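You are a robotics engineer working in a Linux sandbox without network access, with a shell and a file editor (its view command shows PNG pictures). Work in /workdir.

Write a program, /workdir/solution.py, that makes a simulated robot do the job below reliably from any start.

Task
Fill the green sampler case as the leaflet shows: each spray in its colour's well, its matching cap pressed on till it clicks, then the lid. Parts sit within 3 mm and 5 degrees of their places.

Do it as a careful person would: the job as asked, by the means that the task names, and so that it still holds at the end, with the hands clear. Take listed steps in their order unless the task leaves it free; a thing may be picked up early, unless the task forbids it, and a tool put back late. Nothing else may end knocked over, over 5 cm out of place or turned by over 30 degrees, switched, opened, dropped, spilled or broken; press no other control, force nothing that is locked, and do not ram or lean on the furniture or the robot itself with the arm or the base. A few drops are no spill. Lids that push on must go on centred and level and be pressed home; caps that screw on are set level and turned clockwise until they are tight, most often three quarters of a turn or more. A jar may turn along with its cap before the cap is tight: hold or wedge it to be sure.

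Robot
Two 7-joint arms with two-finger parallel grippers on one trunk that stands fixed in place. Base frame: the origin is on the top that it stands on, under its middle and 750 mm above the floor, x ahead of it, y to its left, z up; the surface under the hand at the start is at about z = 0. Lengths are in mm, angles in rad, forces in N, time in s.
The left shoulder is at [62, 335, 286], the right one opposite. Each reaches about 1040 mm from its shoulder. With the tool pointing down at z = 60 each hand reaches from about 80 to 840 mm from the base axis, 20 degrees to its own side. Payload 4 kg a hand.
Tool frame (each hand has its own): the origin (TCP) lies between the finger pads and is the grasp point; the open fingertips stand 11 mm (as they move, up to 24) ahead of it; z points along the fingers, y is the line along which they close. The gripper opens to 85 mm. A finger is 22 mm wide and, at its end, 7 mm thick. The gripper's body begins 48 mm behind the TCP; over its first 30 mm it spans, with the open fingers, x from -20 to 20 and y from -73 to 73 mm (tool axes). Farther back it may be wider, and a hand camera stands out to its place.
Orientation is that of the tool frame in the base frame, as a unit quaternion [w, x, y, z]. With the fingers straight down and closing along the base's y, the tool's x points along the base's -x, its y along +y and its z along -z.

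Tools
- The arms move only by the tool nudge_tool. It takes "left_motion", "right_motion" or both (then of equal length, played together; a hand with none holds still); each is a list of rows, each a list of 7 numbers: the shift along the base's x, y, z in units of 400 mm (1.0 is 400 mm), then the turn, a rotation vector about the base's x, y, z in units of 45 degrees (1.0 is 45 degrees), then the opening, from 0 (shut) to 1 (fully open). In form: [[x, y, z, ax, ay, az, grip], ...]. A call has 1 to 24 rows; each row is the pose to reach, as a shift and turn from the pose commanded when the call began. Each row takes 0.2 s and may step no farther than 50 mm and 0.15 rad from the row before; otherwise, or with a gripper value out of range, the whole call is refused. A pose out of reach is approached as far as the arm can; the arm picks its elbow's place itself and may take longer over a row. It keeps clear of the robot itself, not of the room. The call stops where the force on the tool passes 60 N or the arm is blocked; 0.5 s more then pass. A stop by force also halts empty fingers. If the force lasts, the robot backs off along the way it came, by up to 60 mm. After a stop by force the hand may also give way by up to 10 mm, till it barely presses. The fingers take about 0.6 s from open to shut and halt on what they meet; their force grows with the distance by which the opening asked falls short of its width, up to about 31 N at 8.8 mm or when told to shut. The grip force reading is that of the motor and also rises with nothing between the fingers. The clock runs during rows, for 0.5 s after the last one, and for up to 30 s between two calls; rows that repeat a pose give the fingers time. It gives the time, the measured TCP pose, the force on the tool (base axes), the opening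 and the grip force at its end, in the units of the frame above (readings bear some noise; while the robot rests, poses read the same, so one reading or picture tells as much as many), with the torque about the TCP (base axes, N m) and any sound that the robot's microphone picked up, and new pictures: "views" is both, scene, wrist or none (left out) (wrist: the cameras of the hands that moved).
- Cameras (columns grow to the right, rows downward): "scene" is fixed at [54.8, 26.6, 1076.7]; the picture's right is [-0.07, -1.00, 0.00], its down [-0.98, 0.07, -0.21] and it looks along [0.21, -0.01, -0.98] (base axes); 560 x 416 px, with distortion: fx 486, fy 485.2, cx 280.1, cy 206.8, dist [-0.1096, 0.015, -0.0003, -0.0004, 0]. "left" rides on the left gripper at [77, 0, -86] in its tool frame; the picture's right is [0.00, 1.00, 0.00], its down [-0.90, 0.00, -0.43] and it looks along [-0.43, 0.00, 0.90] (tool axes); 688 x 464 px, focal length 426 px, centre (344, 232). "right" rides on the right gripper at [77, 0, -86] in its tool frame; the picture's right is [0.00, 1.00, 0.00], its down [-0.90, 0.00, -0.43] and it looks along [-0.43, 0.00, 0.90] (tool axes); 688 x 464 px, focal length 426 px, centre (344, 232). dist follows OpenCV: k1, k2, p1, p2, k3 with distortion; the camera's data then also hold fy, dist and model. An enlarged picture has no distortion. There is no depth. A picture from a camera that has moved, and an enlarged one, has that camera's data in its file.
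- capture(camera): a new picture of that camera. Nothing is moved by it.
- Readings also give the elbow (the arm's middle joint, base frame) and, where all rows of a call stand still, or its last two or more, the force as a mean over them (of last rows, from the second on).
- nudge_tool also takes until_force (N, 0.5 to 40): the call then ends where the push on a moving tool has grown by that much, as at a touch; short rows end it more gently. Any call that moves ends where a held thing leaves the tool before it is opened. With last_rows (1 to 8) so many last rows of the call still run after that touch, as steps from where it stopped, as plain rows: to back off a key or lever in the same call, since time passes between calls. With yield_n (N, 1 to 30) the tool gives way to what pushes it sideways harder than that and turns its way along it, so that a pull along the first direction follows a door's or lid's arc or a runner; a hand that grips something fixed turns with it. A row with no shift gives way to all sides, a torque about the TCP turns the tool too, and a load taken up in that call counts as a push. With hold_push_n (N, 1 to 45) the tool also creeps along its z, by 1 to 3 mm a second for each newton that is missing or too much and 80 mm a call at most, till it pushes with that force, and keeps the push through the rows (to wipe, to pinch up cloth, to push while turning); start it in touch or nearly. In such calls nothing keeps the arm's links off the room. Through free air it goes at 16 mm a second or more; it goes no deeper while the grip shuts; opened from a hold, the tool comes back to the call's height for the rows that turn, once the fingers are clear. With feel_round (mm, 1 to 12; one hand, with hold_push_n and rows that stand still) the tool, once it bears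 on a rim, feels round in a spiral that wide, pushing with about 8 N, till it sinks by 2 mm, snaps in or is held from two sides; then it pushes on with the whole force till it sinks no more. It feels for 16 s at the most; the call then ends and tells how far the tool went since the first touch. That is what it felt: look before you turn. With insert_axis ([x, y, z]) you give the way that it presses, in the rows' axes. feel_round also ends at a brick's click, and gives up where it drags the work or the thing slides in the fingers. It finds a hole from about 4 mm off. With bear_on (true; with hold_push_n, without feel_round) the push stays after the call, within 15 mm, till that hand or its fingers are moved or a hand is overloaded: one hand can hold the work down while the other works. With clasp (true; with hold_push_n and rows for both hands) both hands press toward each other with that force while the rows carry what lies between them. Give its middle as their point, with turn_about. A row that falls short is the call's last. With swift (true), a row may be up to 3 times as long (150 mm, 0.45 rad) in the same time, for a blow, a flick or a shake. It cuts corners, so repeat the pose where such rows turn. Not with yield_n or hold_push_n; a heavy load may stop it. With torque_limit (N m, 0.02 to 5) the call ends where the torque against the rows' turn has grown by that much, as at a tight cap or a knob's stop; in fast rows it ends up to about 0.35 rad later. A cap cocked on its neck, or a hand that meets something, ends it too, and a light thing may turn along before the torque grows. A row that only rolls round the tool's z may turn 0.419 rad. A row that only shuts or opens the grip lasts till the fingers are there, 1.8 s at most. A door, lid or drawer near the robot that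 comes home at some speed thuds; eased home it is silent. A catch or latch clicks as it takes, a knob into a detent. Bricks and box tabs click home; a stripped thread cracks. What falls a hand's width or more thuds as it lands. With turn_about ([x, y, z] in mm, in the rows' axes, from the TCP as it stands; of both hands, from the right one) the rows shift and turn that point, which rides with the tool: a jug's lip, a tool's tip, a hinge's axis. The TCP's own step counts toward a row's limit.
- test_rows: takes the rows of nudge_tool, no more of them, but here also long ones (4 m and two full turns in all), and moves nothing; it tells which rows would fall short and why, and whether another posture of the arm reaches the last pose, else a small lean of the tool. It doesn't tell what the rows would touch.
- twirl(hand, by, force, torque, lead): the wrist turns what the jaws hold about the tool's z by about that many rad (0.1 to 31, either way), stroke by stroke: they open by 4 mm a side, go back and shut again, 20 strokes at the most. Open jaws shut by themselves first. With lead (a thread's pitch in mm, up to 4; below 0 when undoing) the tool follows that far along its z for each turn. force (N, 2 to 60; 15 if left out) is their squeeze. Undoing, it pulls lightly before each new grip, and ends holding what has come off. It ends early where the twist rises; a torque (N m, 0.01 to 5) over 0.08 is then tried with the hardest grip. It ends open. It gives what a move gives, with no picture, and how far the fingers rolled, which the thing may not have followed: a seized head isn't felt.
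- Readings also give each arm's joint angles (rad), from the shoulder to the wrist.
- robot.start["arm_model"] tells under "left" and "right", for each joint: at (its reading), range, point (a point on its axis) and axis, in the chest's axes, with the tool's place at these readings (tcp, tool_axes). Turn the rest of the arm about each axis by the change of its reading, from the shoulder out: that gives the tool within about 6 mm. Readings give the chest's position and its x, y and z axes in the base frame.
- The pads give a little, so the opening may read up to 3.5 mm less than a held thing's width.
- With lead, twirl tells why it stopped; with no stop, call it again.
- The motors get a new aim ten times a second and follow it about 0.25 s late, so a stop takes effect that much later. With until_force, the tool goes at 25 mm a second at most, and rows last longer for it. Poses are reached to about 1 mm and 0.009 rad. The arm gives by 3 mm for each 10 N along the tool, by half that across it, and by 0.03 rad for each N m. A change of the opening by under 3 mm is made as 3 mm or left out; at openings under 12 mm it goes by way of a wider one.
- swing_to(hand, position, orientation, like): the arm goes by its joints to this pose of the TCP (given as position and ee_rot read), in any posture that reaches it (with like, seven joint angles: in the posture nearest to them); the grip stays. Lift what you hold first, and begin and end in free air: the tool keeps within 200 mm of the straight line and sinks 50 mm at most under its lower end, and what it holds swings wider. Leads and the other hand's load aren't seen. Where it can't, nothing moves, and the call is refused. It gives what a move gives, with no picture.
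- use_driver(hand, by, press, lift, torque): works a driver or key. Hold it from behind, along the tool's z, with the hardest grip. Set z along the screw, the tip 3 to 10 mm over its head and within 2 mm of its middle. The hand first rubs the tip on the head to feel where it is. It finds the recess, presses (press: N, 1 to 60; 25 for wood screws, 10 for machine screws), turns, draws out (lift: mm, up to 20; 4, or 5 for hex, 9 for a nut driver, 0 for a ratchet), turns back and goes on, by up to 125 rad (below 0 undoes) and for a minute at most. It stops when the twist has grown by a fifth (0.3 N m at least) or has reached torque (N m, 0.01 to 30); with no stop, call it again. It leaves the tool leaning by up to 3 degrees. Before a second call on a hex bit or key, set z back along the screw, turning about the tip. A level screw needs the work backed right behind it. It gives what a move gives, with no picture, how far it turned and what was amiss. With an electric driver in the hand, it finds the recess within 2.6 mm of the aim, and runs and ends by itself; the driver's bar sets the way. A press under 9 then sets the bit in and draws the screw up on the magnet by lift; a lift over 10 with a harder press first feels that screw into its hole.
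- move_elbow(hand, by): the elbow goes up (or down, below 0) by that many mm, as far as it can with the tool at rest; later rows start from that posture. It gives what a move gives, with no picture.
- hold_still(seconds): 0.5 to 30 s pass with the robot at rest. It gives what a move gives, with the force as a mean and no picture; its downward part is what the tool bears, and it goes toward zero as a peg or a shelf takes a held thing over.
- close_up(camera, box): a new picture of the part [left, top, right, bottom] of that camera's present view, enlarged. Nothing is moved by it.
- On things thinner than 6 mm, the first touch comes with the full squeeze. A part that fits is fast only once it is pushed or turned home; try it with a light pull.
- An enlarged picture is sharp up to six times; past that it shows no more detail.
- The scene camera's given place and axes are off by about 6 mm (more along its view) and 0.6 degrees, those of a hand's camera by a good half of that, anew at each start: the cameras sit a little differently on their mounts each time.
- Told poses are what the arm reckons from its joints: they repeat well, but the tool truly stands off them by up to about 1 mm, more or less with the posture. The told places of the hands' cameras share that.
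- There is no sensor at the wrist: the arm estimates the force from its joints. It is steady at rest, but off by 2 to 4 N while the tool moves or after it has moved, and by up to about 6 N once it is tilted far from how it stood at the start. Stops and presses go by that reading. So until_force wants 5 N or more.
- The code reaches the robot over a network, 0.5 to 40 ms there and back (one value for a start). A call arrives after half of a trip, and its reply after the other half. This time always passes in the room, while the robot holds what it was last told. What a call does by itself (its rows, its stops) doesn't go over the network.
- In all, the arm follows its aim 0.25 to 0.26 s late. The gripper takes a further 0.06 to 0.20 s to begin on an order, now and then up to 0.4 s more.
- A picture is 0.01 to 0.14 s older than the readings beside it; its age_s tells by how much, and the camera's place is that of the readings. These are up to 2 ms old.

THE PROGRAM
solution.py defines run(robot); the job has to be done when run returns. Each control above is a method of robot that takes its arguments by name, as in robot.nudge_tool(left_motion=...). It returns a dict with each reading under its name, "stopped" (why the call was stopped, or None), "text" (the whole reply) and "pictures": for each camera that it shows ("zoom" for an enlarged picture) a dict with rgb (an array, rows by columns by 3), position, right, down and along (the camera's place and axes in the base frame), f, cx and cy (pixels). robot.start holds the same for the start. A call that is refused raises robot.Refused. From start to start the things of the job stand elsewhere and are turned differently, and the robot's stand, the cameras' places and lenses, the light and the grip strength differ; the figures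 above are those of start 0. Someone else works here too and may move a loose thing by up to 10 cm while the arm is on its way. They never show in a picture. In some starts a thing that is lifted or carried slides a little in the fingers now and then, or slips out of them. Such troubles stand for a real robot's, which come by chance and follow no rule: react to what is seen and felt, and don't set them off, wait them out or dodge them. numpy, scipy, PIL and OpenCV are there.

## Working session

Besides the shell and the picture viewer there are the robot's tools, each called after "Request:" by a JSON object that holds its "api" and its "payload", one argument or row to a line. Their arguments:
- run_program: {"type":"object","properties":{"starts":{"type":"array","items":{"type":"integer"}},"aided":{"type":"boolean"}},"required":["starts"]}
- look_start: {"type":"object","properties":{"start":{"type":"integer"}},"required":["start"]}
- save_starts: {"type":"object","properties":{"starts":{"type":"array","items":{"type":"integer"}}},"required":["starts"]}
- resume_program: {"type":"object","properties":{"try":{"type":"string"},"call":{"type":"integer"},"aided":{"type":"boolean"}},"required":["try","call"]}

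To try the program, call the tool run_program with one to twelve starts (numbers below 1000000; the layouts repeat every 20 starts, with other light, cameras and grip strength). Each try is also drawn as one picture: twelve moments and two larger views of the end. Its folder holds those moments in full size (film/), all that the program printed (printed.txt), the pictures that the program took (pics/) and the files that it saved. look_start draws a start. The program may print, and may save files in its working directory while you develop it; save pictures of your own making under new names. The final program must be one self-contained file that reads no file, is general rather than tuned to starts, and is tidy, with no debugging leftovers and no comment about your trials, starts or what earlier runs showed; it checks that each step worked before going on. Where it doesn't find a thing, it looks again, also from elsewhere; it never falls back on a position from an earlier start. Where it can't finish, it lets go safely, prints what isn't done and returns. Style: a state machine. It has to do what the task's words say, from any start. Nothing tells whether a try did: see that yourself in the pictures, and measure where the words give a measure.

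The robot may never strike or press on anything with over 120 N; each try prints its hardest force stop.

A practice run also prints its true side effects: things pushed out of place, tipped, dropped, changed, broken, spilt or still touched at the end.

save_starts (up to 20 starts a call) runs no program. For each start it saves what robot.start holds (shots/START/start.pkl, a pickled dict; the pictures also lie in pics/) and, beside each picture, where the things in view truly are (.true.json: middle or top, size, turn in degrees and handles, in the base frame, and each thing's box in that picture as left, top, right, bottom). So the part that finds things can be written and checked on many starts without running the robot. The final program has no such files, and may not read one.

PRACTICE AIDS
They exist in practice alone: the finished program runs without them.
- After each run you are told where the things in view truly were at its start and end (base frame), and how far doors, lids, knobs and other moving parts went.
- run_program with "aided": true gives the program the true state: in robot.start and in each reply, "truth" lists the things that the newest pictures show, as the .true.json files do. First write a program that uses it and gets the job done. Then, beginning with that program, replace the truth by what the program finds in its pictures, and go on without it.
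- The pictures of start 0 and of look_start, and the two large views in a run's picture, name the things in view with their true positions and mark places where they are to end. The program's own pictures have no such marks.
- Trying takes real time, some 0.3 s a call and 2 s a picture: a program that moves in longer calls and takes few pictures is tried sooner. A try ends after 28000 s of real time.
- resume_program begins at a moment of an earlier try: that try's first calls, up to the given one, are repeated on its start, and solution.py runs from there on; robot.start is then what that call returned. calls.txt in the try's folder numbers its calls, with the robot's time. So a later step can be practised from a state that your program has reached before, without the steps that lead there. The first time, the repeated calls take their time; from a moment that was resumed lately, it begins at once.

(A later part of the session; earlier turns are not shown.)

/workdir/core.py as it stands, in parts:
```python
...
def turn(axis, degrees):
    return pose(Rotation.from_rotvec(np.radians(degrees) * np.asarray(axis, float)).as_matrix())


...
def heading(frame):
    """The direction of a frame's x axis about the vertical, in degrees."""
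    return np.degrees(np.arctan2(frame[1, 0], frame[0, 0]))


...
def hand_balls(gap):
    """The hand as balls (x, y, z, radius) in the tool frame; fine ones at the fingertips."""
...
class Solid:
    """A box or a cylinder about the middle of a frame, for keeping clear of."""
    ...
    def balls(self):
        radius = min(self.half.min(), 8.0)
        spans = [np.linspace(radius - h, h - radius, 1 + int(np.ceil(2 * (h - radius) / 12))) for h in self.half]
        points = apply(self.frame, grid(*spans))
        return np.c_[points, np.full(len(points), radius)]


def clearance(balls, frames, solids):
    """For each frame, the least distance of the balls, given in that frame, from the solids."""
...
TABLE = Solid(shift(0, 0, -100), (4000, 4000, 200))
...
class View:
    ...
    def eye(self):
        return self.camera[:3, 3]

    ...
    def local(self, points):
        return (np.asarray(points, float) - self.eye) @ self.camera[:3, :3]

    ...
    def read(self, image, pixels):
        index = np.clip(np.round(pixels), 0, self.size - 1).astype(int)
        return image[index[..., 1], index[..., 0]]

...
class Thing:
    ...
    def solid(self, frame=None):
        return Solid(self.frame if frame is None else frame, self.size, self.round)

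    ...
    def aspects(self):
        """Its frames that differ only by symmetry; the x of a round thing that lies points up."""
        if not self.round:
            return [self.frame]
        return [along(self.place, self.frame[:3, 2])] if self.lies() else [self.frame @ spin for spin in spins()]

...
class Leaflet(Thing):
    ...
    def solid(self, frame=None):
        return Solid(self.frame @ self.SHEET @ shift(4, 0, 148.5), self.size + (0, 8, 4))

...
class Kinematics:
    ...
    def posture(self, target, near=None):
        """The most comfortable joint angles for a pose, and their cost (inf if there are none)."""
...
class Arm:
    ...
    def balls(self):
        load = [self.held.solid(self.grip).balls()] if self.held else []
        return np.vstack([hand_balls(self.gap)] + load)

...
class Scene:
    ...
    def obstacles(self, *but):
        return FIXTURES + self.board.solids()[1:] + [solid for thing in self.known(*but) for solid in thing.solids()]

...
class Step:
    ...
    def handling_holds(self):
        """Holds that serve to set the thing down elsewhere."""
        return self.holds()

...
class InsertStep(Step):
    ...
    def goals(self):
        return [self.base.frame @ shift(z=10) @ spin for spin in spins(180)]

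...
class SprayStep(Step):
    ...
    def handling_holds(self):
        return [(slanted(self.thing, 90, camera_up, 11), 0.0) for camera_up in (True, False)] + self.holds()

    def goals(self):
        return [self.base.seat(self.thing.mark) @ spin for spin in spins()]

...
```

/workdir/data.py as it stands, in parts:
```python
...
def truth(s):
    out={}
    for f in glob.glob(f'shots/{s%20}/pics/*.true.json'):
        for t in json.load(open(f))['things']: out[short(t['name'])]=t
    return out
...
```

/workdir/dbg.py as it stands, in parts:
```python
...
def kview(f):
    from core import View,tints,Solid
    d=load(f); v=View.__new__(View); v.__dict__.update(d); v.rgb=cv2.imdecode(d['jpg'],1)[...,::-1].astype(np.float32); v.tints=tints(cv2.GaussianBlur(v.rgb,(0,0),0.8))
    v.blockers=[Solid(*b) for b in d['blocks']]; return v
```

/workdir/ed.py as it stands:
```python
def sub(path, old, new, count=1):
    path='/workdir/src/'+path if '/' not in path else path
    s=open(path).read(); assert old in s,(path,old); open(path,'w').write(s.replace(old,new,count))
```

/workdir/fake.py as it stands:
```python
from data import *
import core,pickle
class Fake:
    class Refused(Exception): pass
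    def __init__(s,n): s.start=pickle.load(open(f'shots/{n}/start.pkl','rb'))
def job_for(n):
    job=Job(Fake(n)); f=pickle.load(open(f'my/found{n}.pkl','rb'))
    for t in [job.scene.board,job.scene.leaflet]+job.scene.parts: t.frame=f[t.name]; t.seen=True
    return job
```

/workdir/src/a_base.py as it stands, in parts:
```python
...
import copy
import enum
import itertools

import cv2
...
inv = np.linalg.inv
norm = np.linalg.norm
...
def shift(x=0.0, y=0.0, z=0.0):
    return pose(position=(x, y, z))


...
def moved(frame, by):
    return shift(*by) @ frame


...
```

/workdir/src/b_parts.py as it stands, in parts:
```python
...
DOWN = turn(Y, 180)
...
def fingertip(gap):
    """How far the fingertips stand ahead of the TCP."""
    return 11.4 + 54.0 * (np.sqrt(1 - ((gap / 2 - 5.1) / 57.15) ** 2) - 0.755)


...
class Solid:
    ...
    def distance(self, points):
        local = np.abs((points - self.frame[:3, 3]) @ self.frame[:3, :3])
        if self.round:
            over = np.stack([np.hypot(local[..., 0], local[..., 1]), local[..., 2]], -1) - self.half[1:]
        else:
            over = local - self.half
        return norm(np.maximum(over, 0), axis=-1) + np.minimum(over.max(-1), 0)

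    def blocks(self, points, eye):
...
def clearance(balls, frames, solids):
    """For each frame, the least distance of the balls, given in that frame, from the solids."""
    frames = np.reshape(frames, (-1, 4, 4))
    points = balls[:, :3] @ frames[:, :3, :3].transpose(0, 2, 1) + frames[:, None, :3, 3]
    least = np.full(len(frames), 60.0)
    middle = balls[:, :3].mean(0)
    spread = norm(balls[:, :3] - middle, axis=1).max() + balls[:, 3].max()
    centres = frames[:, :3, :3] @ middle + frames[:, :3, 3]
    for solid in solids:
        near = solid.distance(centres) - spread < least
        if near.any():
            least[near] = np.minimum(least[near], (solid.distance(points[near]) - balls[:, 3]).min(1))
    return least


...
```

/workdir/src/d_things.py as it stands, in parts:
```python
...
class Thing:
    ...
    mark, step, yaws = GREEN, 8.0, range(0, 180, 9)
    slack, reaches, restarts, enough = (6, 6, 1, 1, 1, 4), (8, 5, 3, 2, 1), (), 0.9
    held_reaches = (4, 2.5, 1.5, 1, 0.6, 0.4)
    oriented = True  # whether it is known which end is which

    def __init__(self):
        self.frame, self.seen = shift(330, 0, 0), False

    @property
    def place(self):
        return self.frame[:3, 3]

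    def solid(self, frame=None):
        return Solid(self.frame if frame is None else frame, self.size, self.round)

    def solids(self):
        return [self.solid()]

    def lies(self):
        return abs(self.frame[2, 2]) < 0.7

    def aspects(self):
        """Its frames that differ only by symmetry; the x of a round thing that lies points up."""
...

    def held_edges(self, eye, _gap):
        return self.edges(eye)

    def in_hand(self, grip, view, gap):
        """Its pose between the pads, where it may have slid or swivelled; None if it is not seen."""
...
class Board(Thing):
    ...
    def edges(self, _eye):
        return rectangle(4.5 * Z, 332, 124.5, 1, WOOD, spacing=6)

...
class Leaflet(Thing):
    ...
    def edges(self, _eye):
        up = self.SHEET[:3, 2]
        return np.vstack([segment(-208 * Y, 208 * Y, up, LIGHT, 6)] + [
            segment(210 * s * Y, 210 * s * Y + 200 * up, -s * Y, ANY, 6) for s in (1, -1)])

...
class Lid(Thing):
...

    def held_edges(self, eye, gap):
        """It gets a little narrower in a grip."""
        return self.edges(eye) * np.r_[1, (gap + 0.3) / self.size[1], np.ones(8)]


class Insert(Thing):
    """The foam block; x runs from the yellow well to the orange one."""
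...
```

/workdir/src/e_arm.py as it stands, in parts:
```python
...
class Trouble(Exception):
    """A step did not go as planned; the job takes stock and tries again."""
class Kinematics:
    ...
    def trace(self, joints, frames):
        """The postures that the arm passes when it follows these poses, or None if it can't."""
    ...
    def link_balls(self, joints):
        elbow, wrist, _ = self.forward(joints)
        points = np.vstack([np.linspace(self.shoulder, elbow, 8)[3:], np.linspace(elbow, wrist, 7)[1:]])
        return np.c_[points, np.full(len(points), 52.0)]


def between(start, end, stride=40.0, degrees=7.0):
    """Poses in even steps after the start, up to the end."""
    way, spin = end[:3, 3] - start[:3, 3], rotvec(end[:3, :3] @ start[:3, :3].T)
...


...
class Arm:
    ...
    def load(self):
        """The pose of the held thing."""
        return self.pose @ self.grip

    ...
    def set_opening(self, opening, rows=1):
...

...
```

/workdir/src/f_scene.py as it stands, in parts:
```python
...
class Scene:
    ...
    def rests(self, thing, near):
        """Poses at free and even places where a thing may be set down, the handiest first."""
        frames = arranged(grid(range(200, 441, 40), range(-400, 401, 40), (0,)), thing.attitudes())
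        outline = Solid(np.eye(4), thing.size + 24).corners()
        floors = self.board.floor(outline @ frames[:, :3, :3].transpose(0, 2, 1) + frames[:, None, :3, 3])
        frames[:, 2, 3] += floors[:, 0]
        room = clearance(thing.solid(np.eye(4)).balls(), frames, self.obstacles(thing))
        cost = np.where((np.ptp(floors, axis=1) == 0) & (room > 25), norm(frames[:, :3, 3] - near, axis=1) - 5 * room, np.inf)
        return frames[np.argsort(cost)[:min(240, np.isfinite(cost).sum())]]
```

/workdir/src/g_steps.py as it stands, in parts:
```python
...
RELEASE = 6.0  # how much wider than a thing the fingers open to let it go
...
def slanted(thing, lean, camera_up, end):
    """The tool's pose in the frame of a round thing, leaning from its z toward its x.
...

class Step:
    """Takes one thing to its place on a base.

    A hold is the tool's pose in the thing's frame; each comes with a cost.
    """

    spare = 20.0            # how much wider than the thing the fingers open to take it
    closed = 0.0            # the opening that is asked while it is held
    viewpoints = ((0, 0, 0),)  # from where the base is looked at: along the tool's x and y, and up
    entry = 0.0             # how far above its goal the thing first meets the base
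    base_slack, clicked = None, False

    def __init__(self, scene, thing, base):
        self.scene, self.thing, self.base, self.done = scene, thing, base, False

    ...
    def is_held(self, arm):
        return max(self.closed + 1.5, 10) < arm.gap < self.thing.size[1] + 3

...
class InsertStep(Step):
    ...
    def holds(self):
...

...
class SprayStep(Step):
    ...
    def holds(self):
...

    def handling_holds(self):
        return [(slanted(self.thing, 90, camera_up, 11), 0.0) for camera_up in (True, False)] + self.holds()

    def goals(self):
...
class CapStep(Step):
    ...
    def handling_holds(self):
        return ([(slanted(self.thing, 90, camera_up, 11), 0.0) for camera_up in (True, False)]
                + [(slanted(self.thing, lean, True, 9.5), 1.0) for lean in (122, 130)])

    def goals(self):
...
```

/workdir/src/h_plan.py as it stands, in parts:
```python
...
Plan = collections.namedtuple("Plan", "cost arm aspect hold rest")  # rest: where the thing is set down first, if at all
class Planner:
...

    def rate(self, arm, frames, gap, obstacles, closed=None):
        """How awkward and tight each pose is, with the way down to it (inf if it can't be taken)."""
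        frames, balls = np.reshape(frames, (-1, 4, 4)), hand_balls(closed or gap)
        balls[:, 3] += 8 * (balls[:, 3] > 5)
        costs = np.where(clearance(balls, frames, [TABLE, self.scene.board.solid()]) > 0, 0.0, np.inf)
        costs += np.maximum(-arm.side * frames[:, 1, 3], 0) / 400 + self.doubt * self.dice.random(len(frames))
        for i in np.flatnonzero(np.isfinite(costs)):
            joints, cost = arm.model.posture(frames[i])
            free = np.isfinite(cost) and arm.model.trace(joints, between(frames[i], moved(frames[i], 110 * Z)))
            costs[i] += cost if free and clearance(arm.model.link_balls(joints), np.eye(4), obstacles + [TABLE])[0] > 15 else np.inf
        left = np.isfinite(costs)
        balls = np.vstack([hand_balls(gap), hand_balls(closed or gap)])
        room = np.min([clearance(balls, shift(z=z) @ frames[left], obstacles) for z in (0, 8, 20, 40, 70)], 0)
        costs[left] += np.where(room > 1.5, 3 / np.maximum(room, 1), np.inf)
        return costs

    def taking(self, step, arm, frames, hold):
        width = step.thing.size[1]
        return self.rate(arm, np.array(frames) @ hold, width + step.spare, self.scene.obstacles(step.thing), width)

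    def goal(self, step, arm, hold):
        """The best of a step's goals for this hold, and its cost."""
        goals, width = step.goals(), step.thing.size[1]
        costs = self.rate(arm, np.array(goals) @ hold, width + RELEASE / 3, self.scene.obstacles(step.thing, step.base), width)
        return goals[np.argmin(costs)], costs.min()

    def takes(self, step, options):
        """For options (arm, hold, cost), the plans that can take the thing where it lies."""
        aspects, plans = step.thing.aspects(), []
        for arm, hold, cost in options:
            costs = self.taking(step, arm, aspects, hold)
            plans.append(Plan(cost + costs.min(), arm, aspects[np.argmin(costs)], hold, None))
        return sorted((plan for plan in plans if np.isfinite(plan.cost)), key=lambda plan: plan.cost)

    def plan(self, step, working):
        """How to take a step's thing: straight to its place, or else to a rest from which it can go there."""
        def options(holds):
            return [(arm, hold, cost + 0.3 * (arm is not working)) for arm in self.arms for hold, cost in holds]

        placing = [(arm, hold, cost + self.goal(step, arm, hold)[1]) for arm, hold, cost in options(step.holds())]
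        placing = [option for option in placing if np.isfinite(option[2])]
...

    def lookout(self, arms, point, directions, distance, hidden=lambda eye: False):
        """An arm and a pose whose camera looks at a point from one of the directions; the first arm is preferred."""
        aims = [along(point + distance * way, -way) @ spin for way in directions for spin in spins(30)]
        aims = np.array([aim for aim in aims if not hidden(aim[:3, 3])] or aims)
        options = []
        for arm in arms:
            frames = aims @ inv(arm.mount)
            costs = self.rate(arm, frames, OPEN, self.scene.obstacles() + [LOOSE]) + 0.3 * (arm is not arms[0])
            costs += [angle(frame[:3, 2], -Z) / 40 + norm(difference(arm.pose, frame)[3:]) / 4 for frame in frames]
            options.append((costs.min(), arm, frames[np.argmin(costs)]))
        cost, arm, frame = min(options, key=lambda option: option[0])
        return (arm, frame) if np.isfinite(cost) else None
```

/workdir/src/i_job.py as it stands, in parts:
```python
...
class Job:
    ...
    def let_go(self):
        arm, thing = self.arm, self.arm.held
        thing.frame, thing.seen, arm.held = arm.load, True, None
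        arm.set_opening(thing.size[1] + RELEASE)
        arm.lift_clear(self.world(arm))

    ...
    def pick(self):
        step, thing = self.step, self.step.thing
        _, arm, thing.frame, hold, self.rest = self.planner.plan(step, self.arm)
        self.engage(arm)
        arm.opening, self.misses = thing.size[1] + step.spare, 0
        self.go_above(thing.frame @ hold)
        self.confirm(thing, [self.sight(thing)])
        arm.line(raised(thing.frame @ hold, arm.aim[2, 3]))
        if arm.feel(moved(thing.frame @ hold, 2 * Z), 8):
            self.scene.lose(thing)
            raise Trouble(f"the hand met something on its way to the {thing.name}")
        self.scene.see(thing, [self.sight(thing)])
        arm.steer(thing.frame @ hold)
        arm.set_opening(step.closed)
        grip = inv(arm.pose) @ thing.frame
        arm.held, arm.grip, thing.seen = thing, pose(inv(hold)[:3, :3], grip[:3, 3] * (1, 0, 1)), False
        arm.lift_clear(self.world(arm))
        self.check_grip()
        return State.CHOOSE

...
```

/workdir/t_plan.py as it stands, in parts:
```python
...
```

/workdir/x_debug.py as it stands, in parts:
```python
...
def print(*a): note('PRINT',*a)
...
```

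```bash
cd /workdir && python3 - <<'E'
from ed import sub
sub('/workdir/dbg.py',"    v.blockers=[Solid(*b) for b in d['blocks']]; return v","    v.hidden=cv2.imdecode(d['png'],0); v.blockers=[Solid(*b) for b in d['blocks']]; return v")
E
cat data.py | head -40
cat > /tmp/w.py <<'E'
import sys; sys.path.insert(0,'/workdir')
from fake import *
np.set_printoptions(precision=1,suppress=True,linewidth=200)
for n,k,flip in ((2,7,0),(2,8,0),(6,6,180),(1,9,0),(11,8,0)):
    job=job_for(n); sc=job.scene; P=job.planner
    for s in job.steps[:k]: s.thing.frame=s.goals()[0]
    step=job.steps[k]; th=step.thing; th.frame=th.frame@turn(X,flip)
    print(n,th.name,th.place,th.frame[:3,2])
    for h,c in step.handling_holds():
        fr=np.array(th.aspects())@h; balls=hand_balls(17); balls[:,3]+=8*(balls[:,3]>5)
        print('  floor',clearance(balls,fr,[TABLE,sc.board.solid()]).max(), 'room',clearance(np.vstack([hand_balls(37),hand_balls(17)]),fr,sc.obstacles(th)).max(),[min(a.model.posture(f)[1] for f in fr) for a in job.arms])
E
python3 /tmp/w.py
```

```text
import glob,json,dbg,numpy as np
from core import *
def truth(s):
    out={}
    for f in glob.glob(f'shots/{s%20}/pics/*.true.json'):
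        for t in json.load(open(f))['things']: out[short(t['name'])]=t
    return out
def short(n):
    w=n.split()
    return w[0]+' cap' if w[-1]=='cap' else w[0]+' spray' if w[-1]=='spray' else w[-1]
def views(s,ks=(1,2,3)):
    d=glob.glob(f'runs/009_start{s}')+glob.glob(f'runs/01[01]_start{s}')
    return [dbg.view(f'{d[0]}/{h}{k}.pkl') for h in ('left','right') for k in ks]
STARTS=[s for s in range(20) if s!=10]
2 pink cap [361.6 -71.2  17.2] [-0.8  0.5 -0. ]
  floor 1.293135544581399 room -4.297734957166515 [np.float64(0.017453292519943264), np.float64(0.017453292519943264)]
  floor 1.293135544581399 room -4.297734957166514 [np.float64(0.017453292519943264), np.float64(0.017453292519943264)]
  floor 1.67114627975654 room -21.09993784682495 [np.float64(0.061848297064608426), np.float64(0.017453292519943264)]
  floor 1.7020710890608903 room -25.859004674171416 [np.float64(inf), np.float64(0.017453292519943264)]
2 purple cap [ 187.  -184.2    8.5] [-0.6  0.8 -0. ]
  floor -4.440982548467092 room 17.677588473607656 [np.float64(0.017453292519943264), np.float64(inf)]
  floor -4.440982548467092 room 17.677588473607656 [np.float64(0.017453292519943264), np.float64(inf)]
  floor -4.518822388185773 room 20.81876016443371 [np.float64(0.39510003906130514), np.float64(inf)]
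  floor -4.558371819265005 room 15.829631168001868 [np.float64(inf), np.float64(inf)]
6 yellow cap [ 182.  -126.4    8.4] [ 0.3 -1.   0. ]
  floor -1.0783078061912978 room 34.384864979269786 [np.float64(0.1919862177193763), np.float64(inf)]
  floor -1.0783078061912978 room 60.0 [np.float64(0.017453292519943264), np.float64(inf)]
  floor 1.6138049497667737 room -8.286594301159852 [np.float64(0.6733525248251889), np.float64(0.017453292519943264)]
  floor 1.6446994828373533 room -12.260431517684992 [np.float64(inf), np.float64(0.017453292519943264)]
1 blue cap [ 283.5 -343.5    8.3] [-1.   0.1 -0. ]
  floor -3.807063652163663 room 31.853223701522438 [np.float64(0.017453292519943264), np.float64(inf)]
  floor -3.807063652163663 room 31.853223701522374 [np.float64(0.017453292519943264), np.float64(inf)]
  floor -2.627264461598191 room -7.713832363272516 [np.float64(inf), np.float64(0.017453292519943264)]
  floor -2.4688884895643923 room -14.567523675321468 [np.float64(inf), np.float64(0.017453292519943264)]
11 purple cap [ 426.2 -296.4   11. ] [0. 0. 1.]
  floor -101.79061844765486 room 0.12847640599836652 [np.float64(0.017453292519943264), np.float64(0.017453292519943264)]
  floor -54.796318970207025 room 0.12847640599836296 [np.float64(0.017453292519943264), np.float64(0.3178793184076971)]
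  floor -145.9129135125844 room 19.07224833438417 [np.float64(1.6589681318979588), np.float64(1.740956186465462)]
  floor -148.63083807859152 room 19.394184488851366 [np.float64(inf), np.float64(inf)]
```

```bash
cd /workdir && python3 - <<'E'
from ed import sub
sub('b_parts.py','''        local = np.abs((points - self.frame[:3, 3]) @ self.frame[:3, :3])
        if self.round:
            over = np.stack([np.hypot(local[..., 0], local[..., 1]), local[..., 2]], -1) - self.half[1:]
        else:
            over = local - self.half
        return norm(np.maximum(over, 0), axis=-1) + np.minimum(over.max(-1), 0)
''','''        x, y, z = (np.abs(points @ axis - self.frame[:3, 3] @ axis) for axis in self.frame[:3, :3].T)
        over = [np.sqrt(x * x + y * y) - self.half[0]] if self.round else [x - self.half[0], y - self.half[1]]
        over.append(z - self.half[2])
        return np.sqrt(sum(np.maximum(a, 0) ** 2 for a in over)) + np.minimum(functools.reduce(np.maximum, over), 0)
''')
sub('b_parts.py','''    points = balls[:, :3] @ frames[:, :3, :3].transpose(0, 2, 1) + frames[:, None, :3, 3]
    least = np.full(len(frames), 60.0)
    middle = balls[:, :3].mean(0)
    spread = norm(balls[:, :3] - middle, axis=1).max() + balls[:, 3].max()
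    centres = frames[:, :3, :3] @ middle + frames[:, :3, 3]
    for solid in solids:
        near = solid.distance(centres) - spread < least
        if near.any():
            least[near] = np.minimum(least[near], (solid.distance(points[near]) - balls[:, 3]).min(1))
    return least
''','''    least = np.full(len(frames), 60.0)
    for group in filter(len, (balls[balls[:, 3] <= 5], balls[balls[:, 3] > 5])):
        points = group[:, :3] @ frames[:, :3, :3].transpose(0, 2, 1) + frames[:, None, :3, 3]
        centres, spread = points.mean(1), (norm(group[:, :3] - group[:, :3].mean(0), axis=1) + group[:, 3]).max()
        for solid in solids:
            near = solid.distance(centres) - spread < least
            if near.any():
                least[near] = np.minimum(least[near], (solid.distance(points[near]) - group[:, 3]).min(1))
    return least
''')
sub('a_base.py','import enum\n','import enum\nimport functools\n')

# widths and holds
sub('d_things.py','''    def lies(self):''','''    def width(self, hold):
        """Its size between the fingers when the tool has this pose in its frame."""
        return self.size[np.argmax(np.abs(hold[:3, 1]))]

    def lies(self):''')
sub('d_things.py','''    def held_edges(self, eye, _gap):
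        """The pads hide its flanks and shade its colour; its rim and its chamfer still show."""
        side = (1, 0, 0.25)
''','''    def held_edges(self, eye, gap):
        """Unless it is held by its ends, the pads hide its flanks and shade its colour; its rim and chamfer still show."""
        if gap > self.size[0] + 1.5:
            return self.edges(eye)
        side = (1, 0, 0.25)
''')
sub('e_arm.py','''    def solids(self):
        """The arm as it stands''','''    @property
    def width(self):
        """The size of the held thing between the fingers."""
        return self.held.width(inv(self.grip))

    def solids(self):
        """The arm as it stands''')
sub('g_steps.py','''class Step:
''','''def endwise(thing, camera_side, height):
    """The tool's pose for taking a round thing that lies by its ends, with the fingertips that high over its axis."""
    return turn(Y, 90) @ shift(z=height + fingertip(thing.size[2])) @ DOWN @ turn(Z, 90 * camera_side)


class Step:
''')
sub('g_steps.py','''    spare = 20.0            # how''','''    spare = 14.0            # how''')
sub('g_steps.py','''arm.gap < self.thing.size[1] + 3''','''arm.gap < arm.width + 3''')
sub('g_steps.py','''        return [(slanted(self.thing, 90, camera_up, 11), 0.0) for camera_up in (True, False)] + self.holds()
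''','''        return [(slanted(self.thing, 90, camera_up, end), abs(end - 7) / 30)
                for end in (7, 17, -5) for camera_up in (True, False)] + self.holds()
''')
sub('g_steps.py','''        return ([(slanted(self.thing, 90, camera_up, 11), 0.0) for camera_up in (True, False)]
                + [(slanted(self.thing, lean, True, 9.5), 1.0) for lean in (122, 130)])
''','''        across = [(slanted(self.thing, 90, camera_up, end), abs(end - 11) / 20) for end in (11, 5, 17) for camera_up in (True, False)]
        by_ends = [(shift(y=y) @ endwise(self.thing, side, height), 1.2 + height / 12 + abs(y) / 10)
                   for side in (1, -1) for height in (-5, 2) for y in (0, 5, -5)]
        return across + by_ends + [(slanted(self.thing, lean, True, 9.5), 1.0) for lean in (122, 130)] + self.holds()
''')
s=open('src/h_plan.py').read()
a=s.index('    def rate('); b=s.index('    def lookout(')
s=s[:a]+'''    def rate(self, arm, frames, gap, obstacles, closed=None):
        """How awkward and tight each pose is, with the way down to it (inf if it can't be taken)."""
        frames, shut = np.reshape(frames, (-1, 4, 4)), hand_balls(closed or gap)
        balls = np.vstack([hand_balls(gap), shut])
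        shut[:, 3] += 8 * (shut[:, 3] > 5)
        room = np.where(clearance(np.vstack([balls, shut]), frames, [TABLE, self.scene.board.solid()]) > 0, np.inf, 0)
        for z in (0, 8, 20, 40, 70):
            left = room > 1.5
            room[left] = np.minimum(room[left], clearance(balls, shift(z=z) @ frames[left], obstacles))
        costs = np.full(len(frames), np.inf)
        for i in np.flatnonzero(room > 1.5):
            joints, cost = arm.model.posture(frames[i])
            if (np.isfinite(cost) and arm.model.trace(joints, between(frames[i], moved(frames[i], 110 * Z)))
                    and clearance(arm.model.link_balls(joints), np.eye(4), obstacles + [TABLE])[0] > 15):
                costs[i] = cost + 3 / room[i]
        return costs + np.maximum(-arm.side * frames[:, 1, 3], 0) / 400 + self.doubt * self.dice.random(len(frames))

    def taking(self, step, arm, frames, hold):
        width = step.thing.width(hold)
        return self.rate(arm, np.array(frames) @ hold, width + step.spare, self.scene.obstacles(step.thing), width)

    def goal(self, step, arm, hold):
        """The best of a step's goals for this hold, and its cost."""
        goals, width = step.goals(), step.thing.width(hold)
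        costs = self.rate(arm, np.array(goals) @ hold, width + RELEASE / 3, self.scene.obstacles(step.thing, step.base), width)
        return goals[np.argmin(costs)], costs.min()

    def takes(self, step, options):
        """For options (arm, hold, cost), the plans that can take the thing where it lies."""
        aspects, plans = step.thing.aspects(), []
        for arm, hold, cost in options:
            costs = self.taking(step, arm, aspects, hold)
            plans.append(Plan(cost + costs.min(), arm, aspects[np.argmin(costs)], hold, None))
        return sorted((plan for plan in plans if np.isfinite(plan.cost)), key=lambda plan: plan.cost)

    def plan(self, step, working):
        """How to take a step's thing: straight to its place, or else to a rest from which it can go there."""
        def options(holds):
            return [(arm, hold, cost + 0.3 * (arm is not working)) for arm in self.arms for hold, cost in holds]

        placing = [(arm, hold, cost + self.goal(step, arm, hold)[1]) for arm, hold, cost in options(step.holds())]
        placing = [option for option in placing if np.isfinite(option[2])]
        direct = self.takes(step, placing)
        if direct:
            return direct[0]
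        handling = self.takes(step, options(step.handling_holds())) if placing else []
        for rests, plan in itertools.product(self.scene.rests(step.thing, step.base.place), handling):
            costs = self.taking(step, plan.arm, rests, plan.hold)
            rests, costs = rests[np.isfinite(costs)], costs[np.isfinite(costs)]
            costs += np.min([cost + self.taking(step, arm, rests, hold) for arm, hold, cost in placing], 0)
            if np.isfinite(costs).any():
                return plan._replace(rest=rests[np.argmin(costs)])
        raise Trouble(f"no hand can take the {step.thing.name} to its place")

    def rest(self, step, arm):
        """A free place where the arm can set down what it holds, as it holds it."""
        for rests in self.scene.rests(step.thing, arm.load[:3, 3]):
            costs = self.taking(step, arm, rests, inv(arm.grip))
            if np.isfinite(costs).any():
                return rests[np.argmin(costs)]
        raise Trouble(f"there is no place to set the {step.thing.name} down")

'''+s[b:]
open('src/h_plan.py','w').write(s)
sub('f_scene.py','''        """Poses at free and even places where a thing may be set down, the handiest first."""''','''        """Batches of poses at free and even places where a thing may be set down, the handiest first."""''')
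sub('f_scene.py','''        return frames[np.argsort(cost)[:min(240, np.isfinite(cost).sum())]]''','''        frames = frames[np.argsort(cost)[:np.isfinite(cost).sum()]]
        return [frames[i:i + 120] for i in range(0, len(frames), 120)]''')
sub('i_job.py','''        thing.frame, thing.seen, arm.held = arm.load, True, None
        arm.set_opening(thing.size[1] + RELEASE)''','''        opening = arm.width + RELEASE
        thing.frame, thing.seen, arm.held = arm.load, True, None
        arm.set_opening(opening)''')
sub('i_job.py','thing.size[1] + step.spare, 0','thing.width(hold) + step.spare, 0')
sub('i_job.py','''        arm.held, arm.grip, thing.seen = thing,''','''        arm.held, arm.grip, thing.seen = thing,''')
E
./build.sh && (python3 t_plan.py 0 1 2 3 4 5 6 7 8 9 > /tmp/a.txt & python3 t_plan.py 11 12 13 14 15 16 17 18 19 > /tmp/b.txt; wait; cat /tmp/a.txt /tmp/b.txt)
```

```text
0: l0 l15 l15 l15 l15 l15 l52@220/l90R r35@0/r25@0 r52@280/l90R r130R/r35@0 l90R/l42@0 l0 26
1: l0 r0 r0 l15 r0 r0 l90R/l90R l90R/r35@0 l90R/l52@80 l90R/l90R r42@20/l90R l0 30
2: l0 l15 l15 l15 l15 l15 l90R/r25@160 l90R/l90R l90R/l90R l42@0/l90R l90R/l90R r0 34
3: l0 r0 r0 l15 r0 r0 l90R/l90R r90R/r90R r35@0/r35@0 r35@0/r25@0 l90R/l90R r0 29
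4: l0 r0 l15 l15 r0 r0 r42@180/l90R l52@80/r35@0 l90R/l90R l42@280/l90R r122R/r35@0 r0 26
5: l0 r0 r0 l15 r0 r0 l90R/l90R l90R/l90R ----/---- l42@80/l90R l90R/l90R r0 29
6: l0 l15 l30 l0 l15 l15 l90R/l90R r90R/r35@0 r90R/r42@80 l42@0/r52@80 r90R/r90R r0 31
7: l0 l15 l15 l15 l15 l15 l42@210/r90R l42@0/l90R l90R/l90R l90R/r35@0 l90R/l52@30 r0 30
8: l0 r0 r0 l15 r0 r0 r52@240/r52@240 l90R/l90R l25@0/r130R r35@0/l90R l90R/l52@350 r0 28
9: l0 l15 l15 l15 l15 l15 l52@210/l90R l90R/r35@0 r52@280/l90R l35@0/r25@0 l42@30/l90R l0 26
11: l0 r0 r0 l15 r0 r0 l90R/l90R l90R/l90R ----/---- r122R/r35@0 r52@20/l90R l0 30
12: l0 r0 l15 l15 l15 l15 l42@160/l42@160 r35@0/l90R l90R/l90R r90R/r90R l90R/l90R r0 31
13: l0 r0 l30 l15 l30 l15 l42@210/l90R l90R/l90R r90R/l42@0 l122R/l42@80 r42@300/l90R r0 30
14: l0 l15 l15 l15 l15 l15 l52@180/r42@130 r42@280/r122R l25@0/---- l90R/l90R l90R/l52@20 r0 26
15: l0 r0 r0 l15 r0 r0 r52@200/l90R l90R/l90R l90R/l90R l52@280/l90R l25@180/r130R r0 30
16: l0 r0 l30 l15 r0 l15 l52@220/r42@180 l42@80/l90R l90R/l90R r35@280/r25@350 r90R/r90R r0 26
17: l0 l15 l15 l15 l30 r0 r42@180/l90R r90R/r35@0 l42@80/r90R l90R/l90R r35@310/r35@310 r0 27
18: l0 l15 l15 l15 l30 l15 l42@200/l90R l42@0/r35@0 r35@0/l90R l90R/l90R r42@310/r35@320 r0 27
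19: l0 r0 l30 l15 l30 l15 l52@130/r35@200 l90R/l90R l52@280/r35@0 l90R/l90R l42@330/r42@30 r0 26
```

```bash
cd /workdir && cat > t_why.py <<'E'
from fake import *
import sys,time,cProfile,pstats
np.set_printoptions(precision=1,suppress=True,linewidth=200)
def why(n,k,flip=0):
    job=job_for(n); sc=job.scene; P=job.planner
    for s in job.steps[:k]: s.thing.frame=s.goals()[0]
    step=job.steps[k]; th=step.thing; th.frame=th.frame@turn(X,flip)
    print(n,th.name,th.place,th.frame[:3,2],'case',sc.case.place,round(heading(sc.insert.frame)),'lid',sc.lid.place,round(heading(sc.lid.frame)),'leaf',sc.leaflet.place)
    placing=[(a,h,c+P.goal(step,a,h)[1]) for a in job.arms for h,c in step.holds()]
    print(' placing',np.array([p[2] for p in placing]))
    print(' handling',np.array([P.taking(step,a,th.aspects(),h).min() for a in job.arms for h,c in step.handling_holds()]))
    rests=np.vstack(sc.rests(th,step.base.place)); print(' rests',len(rests),len(np.unique(rests[:,:2,3],axis=0)))
    print(' onward',[int(np.isfinite(P.taking(step,a,rests[:480],h)).sum()) for a,h,c in placing if np.isfinite(c)])
for a in ((5,8),(11,8),(14,8,180)): why(*a)
E
python3 t_why.py; python3 -c "
from data import *
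for n in (5,11,14):
    t=truth(n); print(n,{k:(v.get('centre'),v.get('turn'),v.get('size')) for k,v in t.items() if k in('purple cap',)})
"
```

```text
5 purple cap [ 132.1 -354.9    8.5] [-0.8  0.6  0. ] case [212.2  38.2  25.9] 169 lid [ 417.3 -269.    40.7] 2 leaf [458.1  50.    0. ]
 placing [1.4 1.5 1.7 1.7 2.1 inf 1.6 inf 1.8 2.2]
 handling [inf inf inf inf inf inf inf inf inf inf inf inf inf inf inf inf inf inf inf inf inf inf inf inf inf inf inf inf inf inf inf inf inf inf inf inf inf inf inf inf inf inf inf inf inf inf inf inf inf
 inf]
 rests 1486 70
 onward [67, 43, 106, 181, 159, 52, 163, 146]
11 purple cap [ 426.2 -296.4   11. ] [0. 0. 1.] case [316.7  -1.2  25. ] 124 lid [ 335.2 -221.    42.8] 16 leaf [455.1 -87.7   0. ]
 placing [1.4 1.5 1.7 1.7 2.2 0.9 0.7 1.4 1.4 1.5]
 handling [inf inf inf inf inf inf inf inf inf inf inf inf inf inf inf inf inf inf inf inf inf inf inf inf inf inf inf inf inf inf inf inf inf inf inf inf inf inf inf inf inf inf inf inf inf inf inf inf inf
 inf]
 rests 1180 54
 onward [65, 50, 87, 151, 146, 47, 27, 72, 118, 101]
14 purple cap [ 185.2 -112.6   10.9] [ 0.  0. -1.] case [382.7  43.1  24.8] 48 lid [ 403.5 -209.    42.7] 106 leaf [511.6  27.6  -0. ]
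 placing [0.9 0.7 1.4 1.4 1.5 1.5 1.6 1.9 1.5 2.5]
 handling [inf inf inf inf inf inf inf inf inf inf inf inf inf inf inf inf inf inf inf inf inf inf inf inf inf inf inf inf inf inf inf inf inf inf inf inf inf inf inf inf inf inf inf inf inf inf inf inf inf
 inf]
 rests 1342 69
 onward [59, 44, 77, 176, 140, 50, 30, 80, 155, 131]
5 {'purple cap': ([132.0, -354.0, 8.0], None, [17.0, 17.0, 22.0])}
11 {'purple cap': ([426.0, -297.0, 11.0], None, [17.0, 17.0, 22.0])}
14 {'purple cap': ([186.0, -113.0, 11.0], None, [17.0, 17.0, 22.0])}
```

```bash
cd /workdir && cat > /tmp/w.py <<'E'
import sys; sys.path.insert(0,'/workdir')
from fake import *
np.set_printoptions(precision=1,suppress=True,linewidth=200)
for n,k,flip,idx in ((5,8,0,(0,1,6,9)),(11,8,0,(-2,-1)),(11,8,180,(-7,-6)),(14,8,180,(-7,-6)),(14,8,0,(-2,-1))):
    job=job_for(n); sc=job.scene; P=job.planner
    for s in job.steps[:k]: s.thing.frame=s.goals()[0]
    step=job.steps[k]; th=step.thing; th.frame=th.frame@turn(X,flip)
    print(n,th.name,th.place,th.frame[:3,2])
    for i in idx:
        h,c=step.handling_holds()[i]
        fr=np.array(th.aspects())@h; balls=hand_balls(17); balls[:,3]+=8*(balls[:,3]>5)
        ob=sc.obstacles(th); B=np.vstack([hand_balls(31),hand_balls(17)])
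        print('  floor',clearance(balls,fr,[TABLE,sc.board.solid()]),'\n  room',np.min([clearance(B,shift(z=z)@fr,ob) for z in (0,20,70)],0))
        for a in job.arms: print('   ',a.name,np.array([a.model.posture(f)[1] for f in fr]),np.array([clearance(a.model.link_balls(a.model.posture(f)[0]),np.eye(4),ob)[0] for f in fr]))
E
python3 /tmp/w.py
```

```text
5 purple cap [ 132.1 -354.9    8.5] [-0.8  0.6  0. ]
  floor [0.3] 
  room [-31.1]
    left [0.] [-24.6]
    right [inf] [-28.9]
  floor [0.3] 
  room [-59.4]
    left [0.] [-24.6]
    right [inf] [-28.9]
  floor [3.3] 
  room [-38.8]
    left [0.] [-24.6]
    right [inf] [-28.9]
  floor [10.3] 
  room [-38.8]
    left [0.] [-24.3]
    right [inf] [-28.9]
11 purple cap [ 426.2 -296.4   11. ] [0. 0. 1.]
  floor [ 1.8  1.8  1.8  0.9  0.2 -1.3 -2.2 -4.2 -5.3 -5.3 -4.9 -4.3 -4.  -3.3 -4.3 -4.6 -5.3 -5.3 -4.3 -2.5 -1.3 -0.1  0.6  1.8] 
  room [-27.1 -44.4 -42.9 -27.5 -26.2  -9.6  -1.2  -4.4  -4.5 -10.1 -10.3 -10.3  -5.4   4.5  15.4  15.6  10.9   8.8   6.2   3.3   1.6  -7.7 -11.1  -5.6]
    left [inf inf inf 0.5 0.  0.  0.  0.1 0.4 0.  0.  0.  0.  0.  0.  inf inf inf inf inf inf inf inf inf] [-28.6 -28.6 -28.6  11.2  32.3  60.   58.6  56.5  55.   55.7  56.   57.3  59.7  60.   60.  -28.6 -28.6 -28.6 -28.6 -28.6 -28.6 -28.6 -28.6 -28.6]
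    right [0.  0.  0.  0.  0.  0.  0.  0.  0.  0.3 0.8 inf inf inf inf inf 1.  0.5 0.  0.  0.  0.  0.  0. ] [-1.8 -5.3 -0.8 11.2 32.3 55.  54.6 54.4 54.4 54.6 54.8 52.8 53.1 53.6 54.1 54.6 56.5 56.5 57.1 57.1 57.2 57.3 56.3 23.1]
  floor [ 1.9  1.9  1.9  1.9  1.1 -0.7 -1.9 -4.1 -4.8 -4.9 -4.5 -4.5 -2.8 -2.1 -4.5 -4.5 -4.8 -4.9 -4.5 -2.3 -1.1  0.9  1.8  1.8] 
  room [-30.5 -51.3 -56.8 -51.3 -39.4 -23.9 -10.   -3.7  -2.8  -6.4 -25.6 -32.8 -13.2   0.9  12.4  16.9  12.4  10.2   7.2   3.4   1.5  -7.3 -14.7 -16.8]
    left [inf inf inf inf 0.  0.  0.  0.3 0.4 0.2 0.  0.  0.  0.  0.1 inf inf inf inf inf inf inf inf inf] [-28.6 -28.6 -28.6 -28.6  -8.   30.3  58.3  55.1  59.7  56.3  55.2  56.5  59.2  60.   57.6 -28.6 -28.6 -28.6 -28.6 -28.6 -28.6 -28.6 -28.6 -28.6]
    right [0.  0.  0.  0.  0.  0.  0.  0.  0.  0.4 1.  inf inf inf inf inf 1.  0.4 0.  0.  0.  0.  0.  0. ] [-16.1 -25.3 -31.6 -35.9  -8.   30.3  55.1  54.4  54.   53.8  53.9  54.6  56.2  58.   58.3  57.9  57.8  57.7  58.   58.3  58.7  59.3  59.8  23.7]
11 purple cap [ 426.2 -296.4   11. ] [-0. -0. -1.]
  floor [ 1.8  1.8  1.8  0.7 -1.4 -2.5 -3.9 -4.6 -4.3 -3.8 -2.8 -1.7 -1.6 -3.3 -3.8 -4.4 -4.5 -3.8 -2.2 -1.1  1.2  1.9  1.9  1.9] 
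  room [-30.3 -31.2 -13.1  -4.    1.3   2.6   6.9  11.2  14.8   9.7   9.7 -15.2 -27.5 -39.4 -38.9 -30.3 -30.3 -30.4 -30.  -44.6 -75.1 -72.2 -73.6 -66.9]
    left [inf inf inf inf inf inf inf inf inf inf inf 0.  0.  0.  0.1 0.5 0.5 0.5 0.  0.  0.  inf inf inf] [-28.6 -28.6 -28.6 -28.6 -28.6 -28.6 -28.6 -28.6 -28.6 -28.6 -28.6 -14.8  16.5  60.   59.9  58.2  29.7  43.3  18.2 -44.5 -74.9 -28.6 -28.6 -28.6]
    right [1.9 0.9 0.2 0.1 0.1 0.2 0.3 0.5 1.2 inf inf inf inf inf 1.4 0.5 0.5 0.5 0.5 0.5 0.8 1.4 2.4 inf] [-26.9  -6.   32.5  60.   60.   60.   60.   60.   60.   60.   22.3 -14.8  16.5   8.4  59.7  58.   29.7  43.3  18.2 -44.5 -74.9 -73.1 -56.4 -49.6]
  floor [ 1.9  1.9  1.9  1.2 -0.9 -2.3 -4.2 -5.  -5.  -4.5 -3.1 -1.5 -2.2 -3.  -4.8 -5.  -5.  -3.8 -1.9 -0.5  1.5  1.9  1.9  1.9] 
  room [-28.8 -22.1 -15.9  -4.7   1.5   3.    8.   11.5  14.1  18.6  10.8  -9.7 -16.3 -28.5 -35.2 -25.6 -19.6 -19.9 -24.8 -24.9 -58.5 -82.9 -75.5 -65. ]
    left [inf inf inf inf inf inf inf inf inf inf inf 0.  0.  0.  0.  0.2 0.5 0.3 0.  0.  0.  inf inf inf] [-28.6 -28.6 -28.6 -28.6 -28.6 -28.6 -28.6 -28.6 -28.6 -28.6 -28.6  11.4  34.7  57.9  56.4  57.8  56.6  56.5  38.7 -18.2 -58.3 -28.6 -28.6 -28.6]
    right [1.  0.3 0.2 0.1 0.1 0.1 0.2 0.7 inf inf inf inf inf inf inf 0.7 0.5 0.5 0.5 0.5 0.6 0.9 1.5 1.8] [ -7.5  17.8  52.7  60.   60.   60.   60.   60.   60.   60.   39.3  11.4  34.7  43.9  11.   55.2  55.7  56.9  38.7 -18.2 -58.3 -67.  -38.5 -39.6]
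14 purple cap [ 185.2 -112.6   10.9] [ 0.  0. -1.]
  floor [-1.8 -1.8 -3.9 -3.9 -4.7 -4.4 -3.  -1.7 -0.4  1.8  1.8  1.8  1.8  1.8  1.8  1.8 -0.3 -1.6 -3.  -4.4 -4.7 -3.9 -3.9 -1.8] 
  room [ -2.3   0.7   2.   19.4  23.6  18.8  10.6 -35.5 -99.1 -35.   29.5  32.1   8.9 -24.6 -78.  -66.8 -39.7  -0.9  16.4  39.6  29.1 -10.6 -21.4  16.6]
    left [0.  0.3 inf inf inf inf inf inf inf 0.7 0.4 0.5 0.5 0.5 0.6 1.4 inf inf inf 0.9 0.5 0.4 0.1 0. ] [ 60.   60.   58.2  60.  -28.7 -28.7 -28.7 -57.2 -76.9 -86.9 -65.2 -20.1 -77.1 -71.1 -76.9 -83.3 -10.5 -79.9  12.6  60.   59.2  36.7  43.1  60. ]
    right [0.2 0.2 0.3 0.4 1.3 inf inf inf inf inf inf inf 1.1 0.5 0.5 0.5 0.5 0.7 0.9 1.  0.7 0.4 0.3 0.3] [ 60.   60.   58.2  60.   60.   60.   39.9 -25.1 -28.7 -24.7  40.3  60.  -76.8 -60.  -68.3 -32.5  10.3  60.  -76.6 -42.4  60.   36.7  43.1  60. ]
  floor [-0.7 -3.2 -3.8 -5.2 -5.2 -4.9 -3.1 -1.8  0.3  1.8  1.8  1.8  1.8  1.8  1.8  1.8  0.5 -1.7 -2.9 -4.9 -5.2 -5.2 -3.9 -3.2] 
  room [ 18.9  21.5  19.   30.4  32.9  31.7  24.7 -35.1 -95.6 -34.6  25.2  30.    9.  -32.4 -83.4 -50.3 -34.1   3.8  16.4  37.5  35.9   9.4   3.6  28. ]
    left [0.  0.  0.5 inf inf inf inf inf 1.  0.4 0.4 0.4 0.5 0.5 0.6 1.4 inf inf inf 1.  0.5 0.3 0.  0. ] [ 60.   60.   60.   55.5  42.5  20.9 -13.6 -60.7 -95.9 -93.8 -75.8 -41.5 -64.5 -78.1 -92.6 -52.5 -27.  -77.3 -23.9  58.   55.8  59.8  57.3  59.2]
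    right [0.2 0.2 0.2 0.7 inf inf inf inf inf inf inf inf inf 0.9 0.5 0.5 0.5 0.6 0.8 0.6 0.5 0.4 0.3 0.2] [ 59.7  59.8  60.   60.   60.   60.   29.9 -28.7 -28.7 -28.7  30.4  60.   36.  -94.2 -85.3 -39.   12.6  56.4  59.8  60.   60.   60.   60.   60. ]
14 purple cap [ 185.2 -112.6   10.9] [-0. -0.  1.]
  floor [-2.1 -4.5 -4.5 -5.1 -5.1 -4.9 -3.1 -1.6 -1.   0.   1.3  1.7  1.7  1.7  1.3  0.  -1.1 -1.7 -3.1 -5.  -5.1 -5.1 -4.5 -4.4] 
  room [ 19.   35.3  24.   21.8  40.8  33.6  26.8   1.  -22.4 -32.6 -24.2  -8.6  23.   29.5  41.3  16.6   5.5  16.4  43.9  56.9  53.9  50.2  41.3  21.9]
    left [0.  0.  0.  0.1 0.3 0.4 0.5 0.4 0.2 0.  0.  0.  0.  0.  0.  0.  0.  0.  0.  0.  0.  0.  0.  0. ] [ 53.6  53.1  52.9  52.7  52.4  52.4  53.2  52.5  16.8 -12.9 -24.  -18.   -9.5   2.1  16.6  16.7   5.7  16.6  44.   56.4  56.3  55.8  55.1  54.3]
    right [0.  0.  0.  0.  0.  0.  0.  0.  0.  0.3 0.7 inf inf inf inf inf inf inf inf inf inf inf 0.8 0.3] [ 53.9  53.5  53.2  52.9  52.6  52.4  52.3  52.2  16.8 -12.9 -24.  -18.3  11.9  27.5   0.5 -72.9   5.7  16.6  44.   53.1  52.8  52.7  54.5  54.3]
  floor [-2.2 -4.2 -4.7 -4.7 -5.1 -4.6 -2.9 -1.4  0.2  1.6  1.8  1.8  1.8  1.8  1.8  1.5  0.1 -1.4 -3.1 -4.7 -5.1 -4.7 -4.6 -4. ] 
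  room [  7.8  13.4   3.6   0.6  25.6  33.6  18.8  -4.4 -40.4 -46.6 -73.4 -34.3  16.1  28.5  26.7 -19.9 -44.  -20.2  26.3  41.9  46.7  32.8  19.   11.6]
    left [0.  0.  0.  0.  0.1 0.5 1.2 1.2 0.8 0.5 0.  0.  0.  0.  0.  0.  0.  0.  0.  0.1 0.  0.  0.  0. ] [ 55.8  54.6  53.8  53.4  52.9  52.7  51.8  53.4   7.  -43.  -73.1 -54.2 -38.9 -23.2  -4.9 -19.7 -43.7 -20.   26.4  60.   60.   60.   59.2  57.4]
    right [0.  0.  0.  0.  0.  0.  0.  0.  0.  0.  0.3 0.9 inf inf inf inf inf inf inf inf inf 1.  0.4 0. ] [ 54.2  54.   53.7  53.4  53.1  52.8  52.4  52.1   7.  -43.  -73.1 -37.   16.1  57.6  26.7 -28.7 -28.7 -28.7  26.4  57.5  55.5  55.   54.9  54.5]
```

Request:
{"api": "look_start", "payload": {
  "start": 5
}}

```text
time: 0.0
left_position: [393.6, 238.8, 324.1]
left_ee_rot: [0.001, 0.001, 1.0, 0.0]
left_force: [0.0, 0.0, 0.0]
left_ft_torque: [0.0, 0.0, 0.0]
left_finger_gap: 85.1
left_finger_force: 0.1
left_joint angles: [2.274, -0.592, 1.375, 1.731, 0.581, 1.545, 2.19]
left_elbow: [216.0, 497.8, 639.0]
right_position: [498.2, -218.3, 254.0]
right_ee_rot: [0.001, 0.0, 1.0, 0.0]
right_force: [0.0, 0.0, 0.0]
right_ft_torque: [0.0, 0.0, 0.0]
right_finger_gap: 85.1
right_finger_force: 0.1
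right_joint angles: [-0.323, 0.541, -0.909, 1.531, 0.438, 1.285, 2.499]
right_elbow: [259.0, -404.1, 649.0]
chest position: [0.2, 0.0, 285.7]
chest axes: [[1.0, 0.0004, 0.0], [-0.0004, 1.0, 0.0], [0.0, 0.0, 1.0]]
pictures: runs/032_start5/pics/000_scene.png, runs/032_start5/pics/000_right.png, runs/032_start5/pics/000_left.png
```

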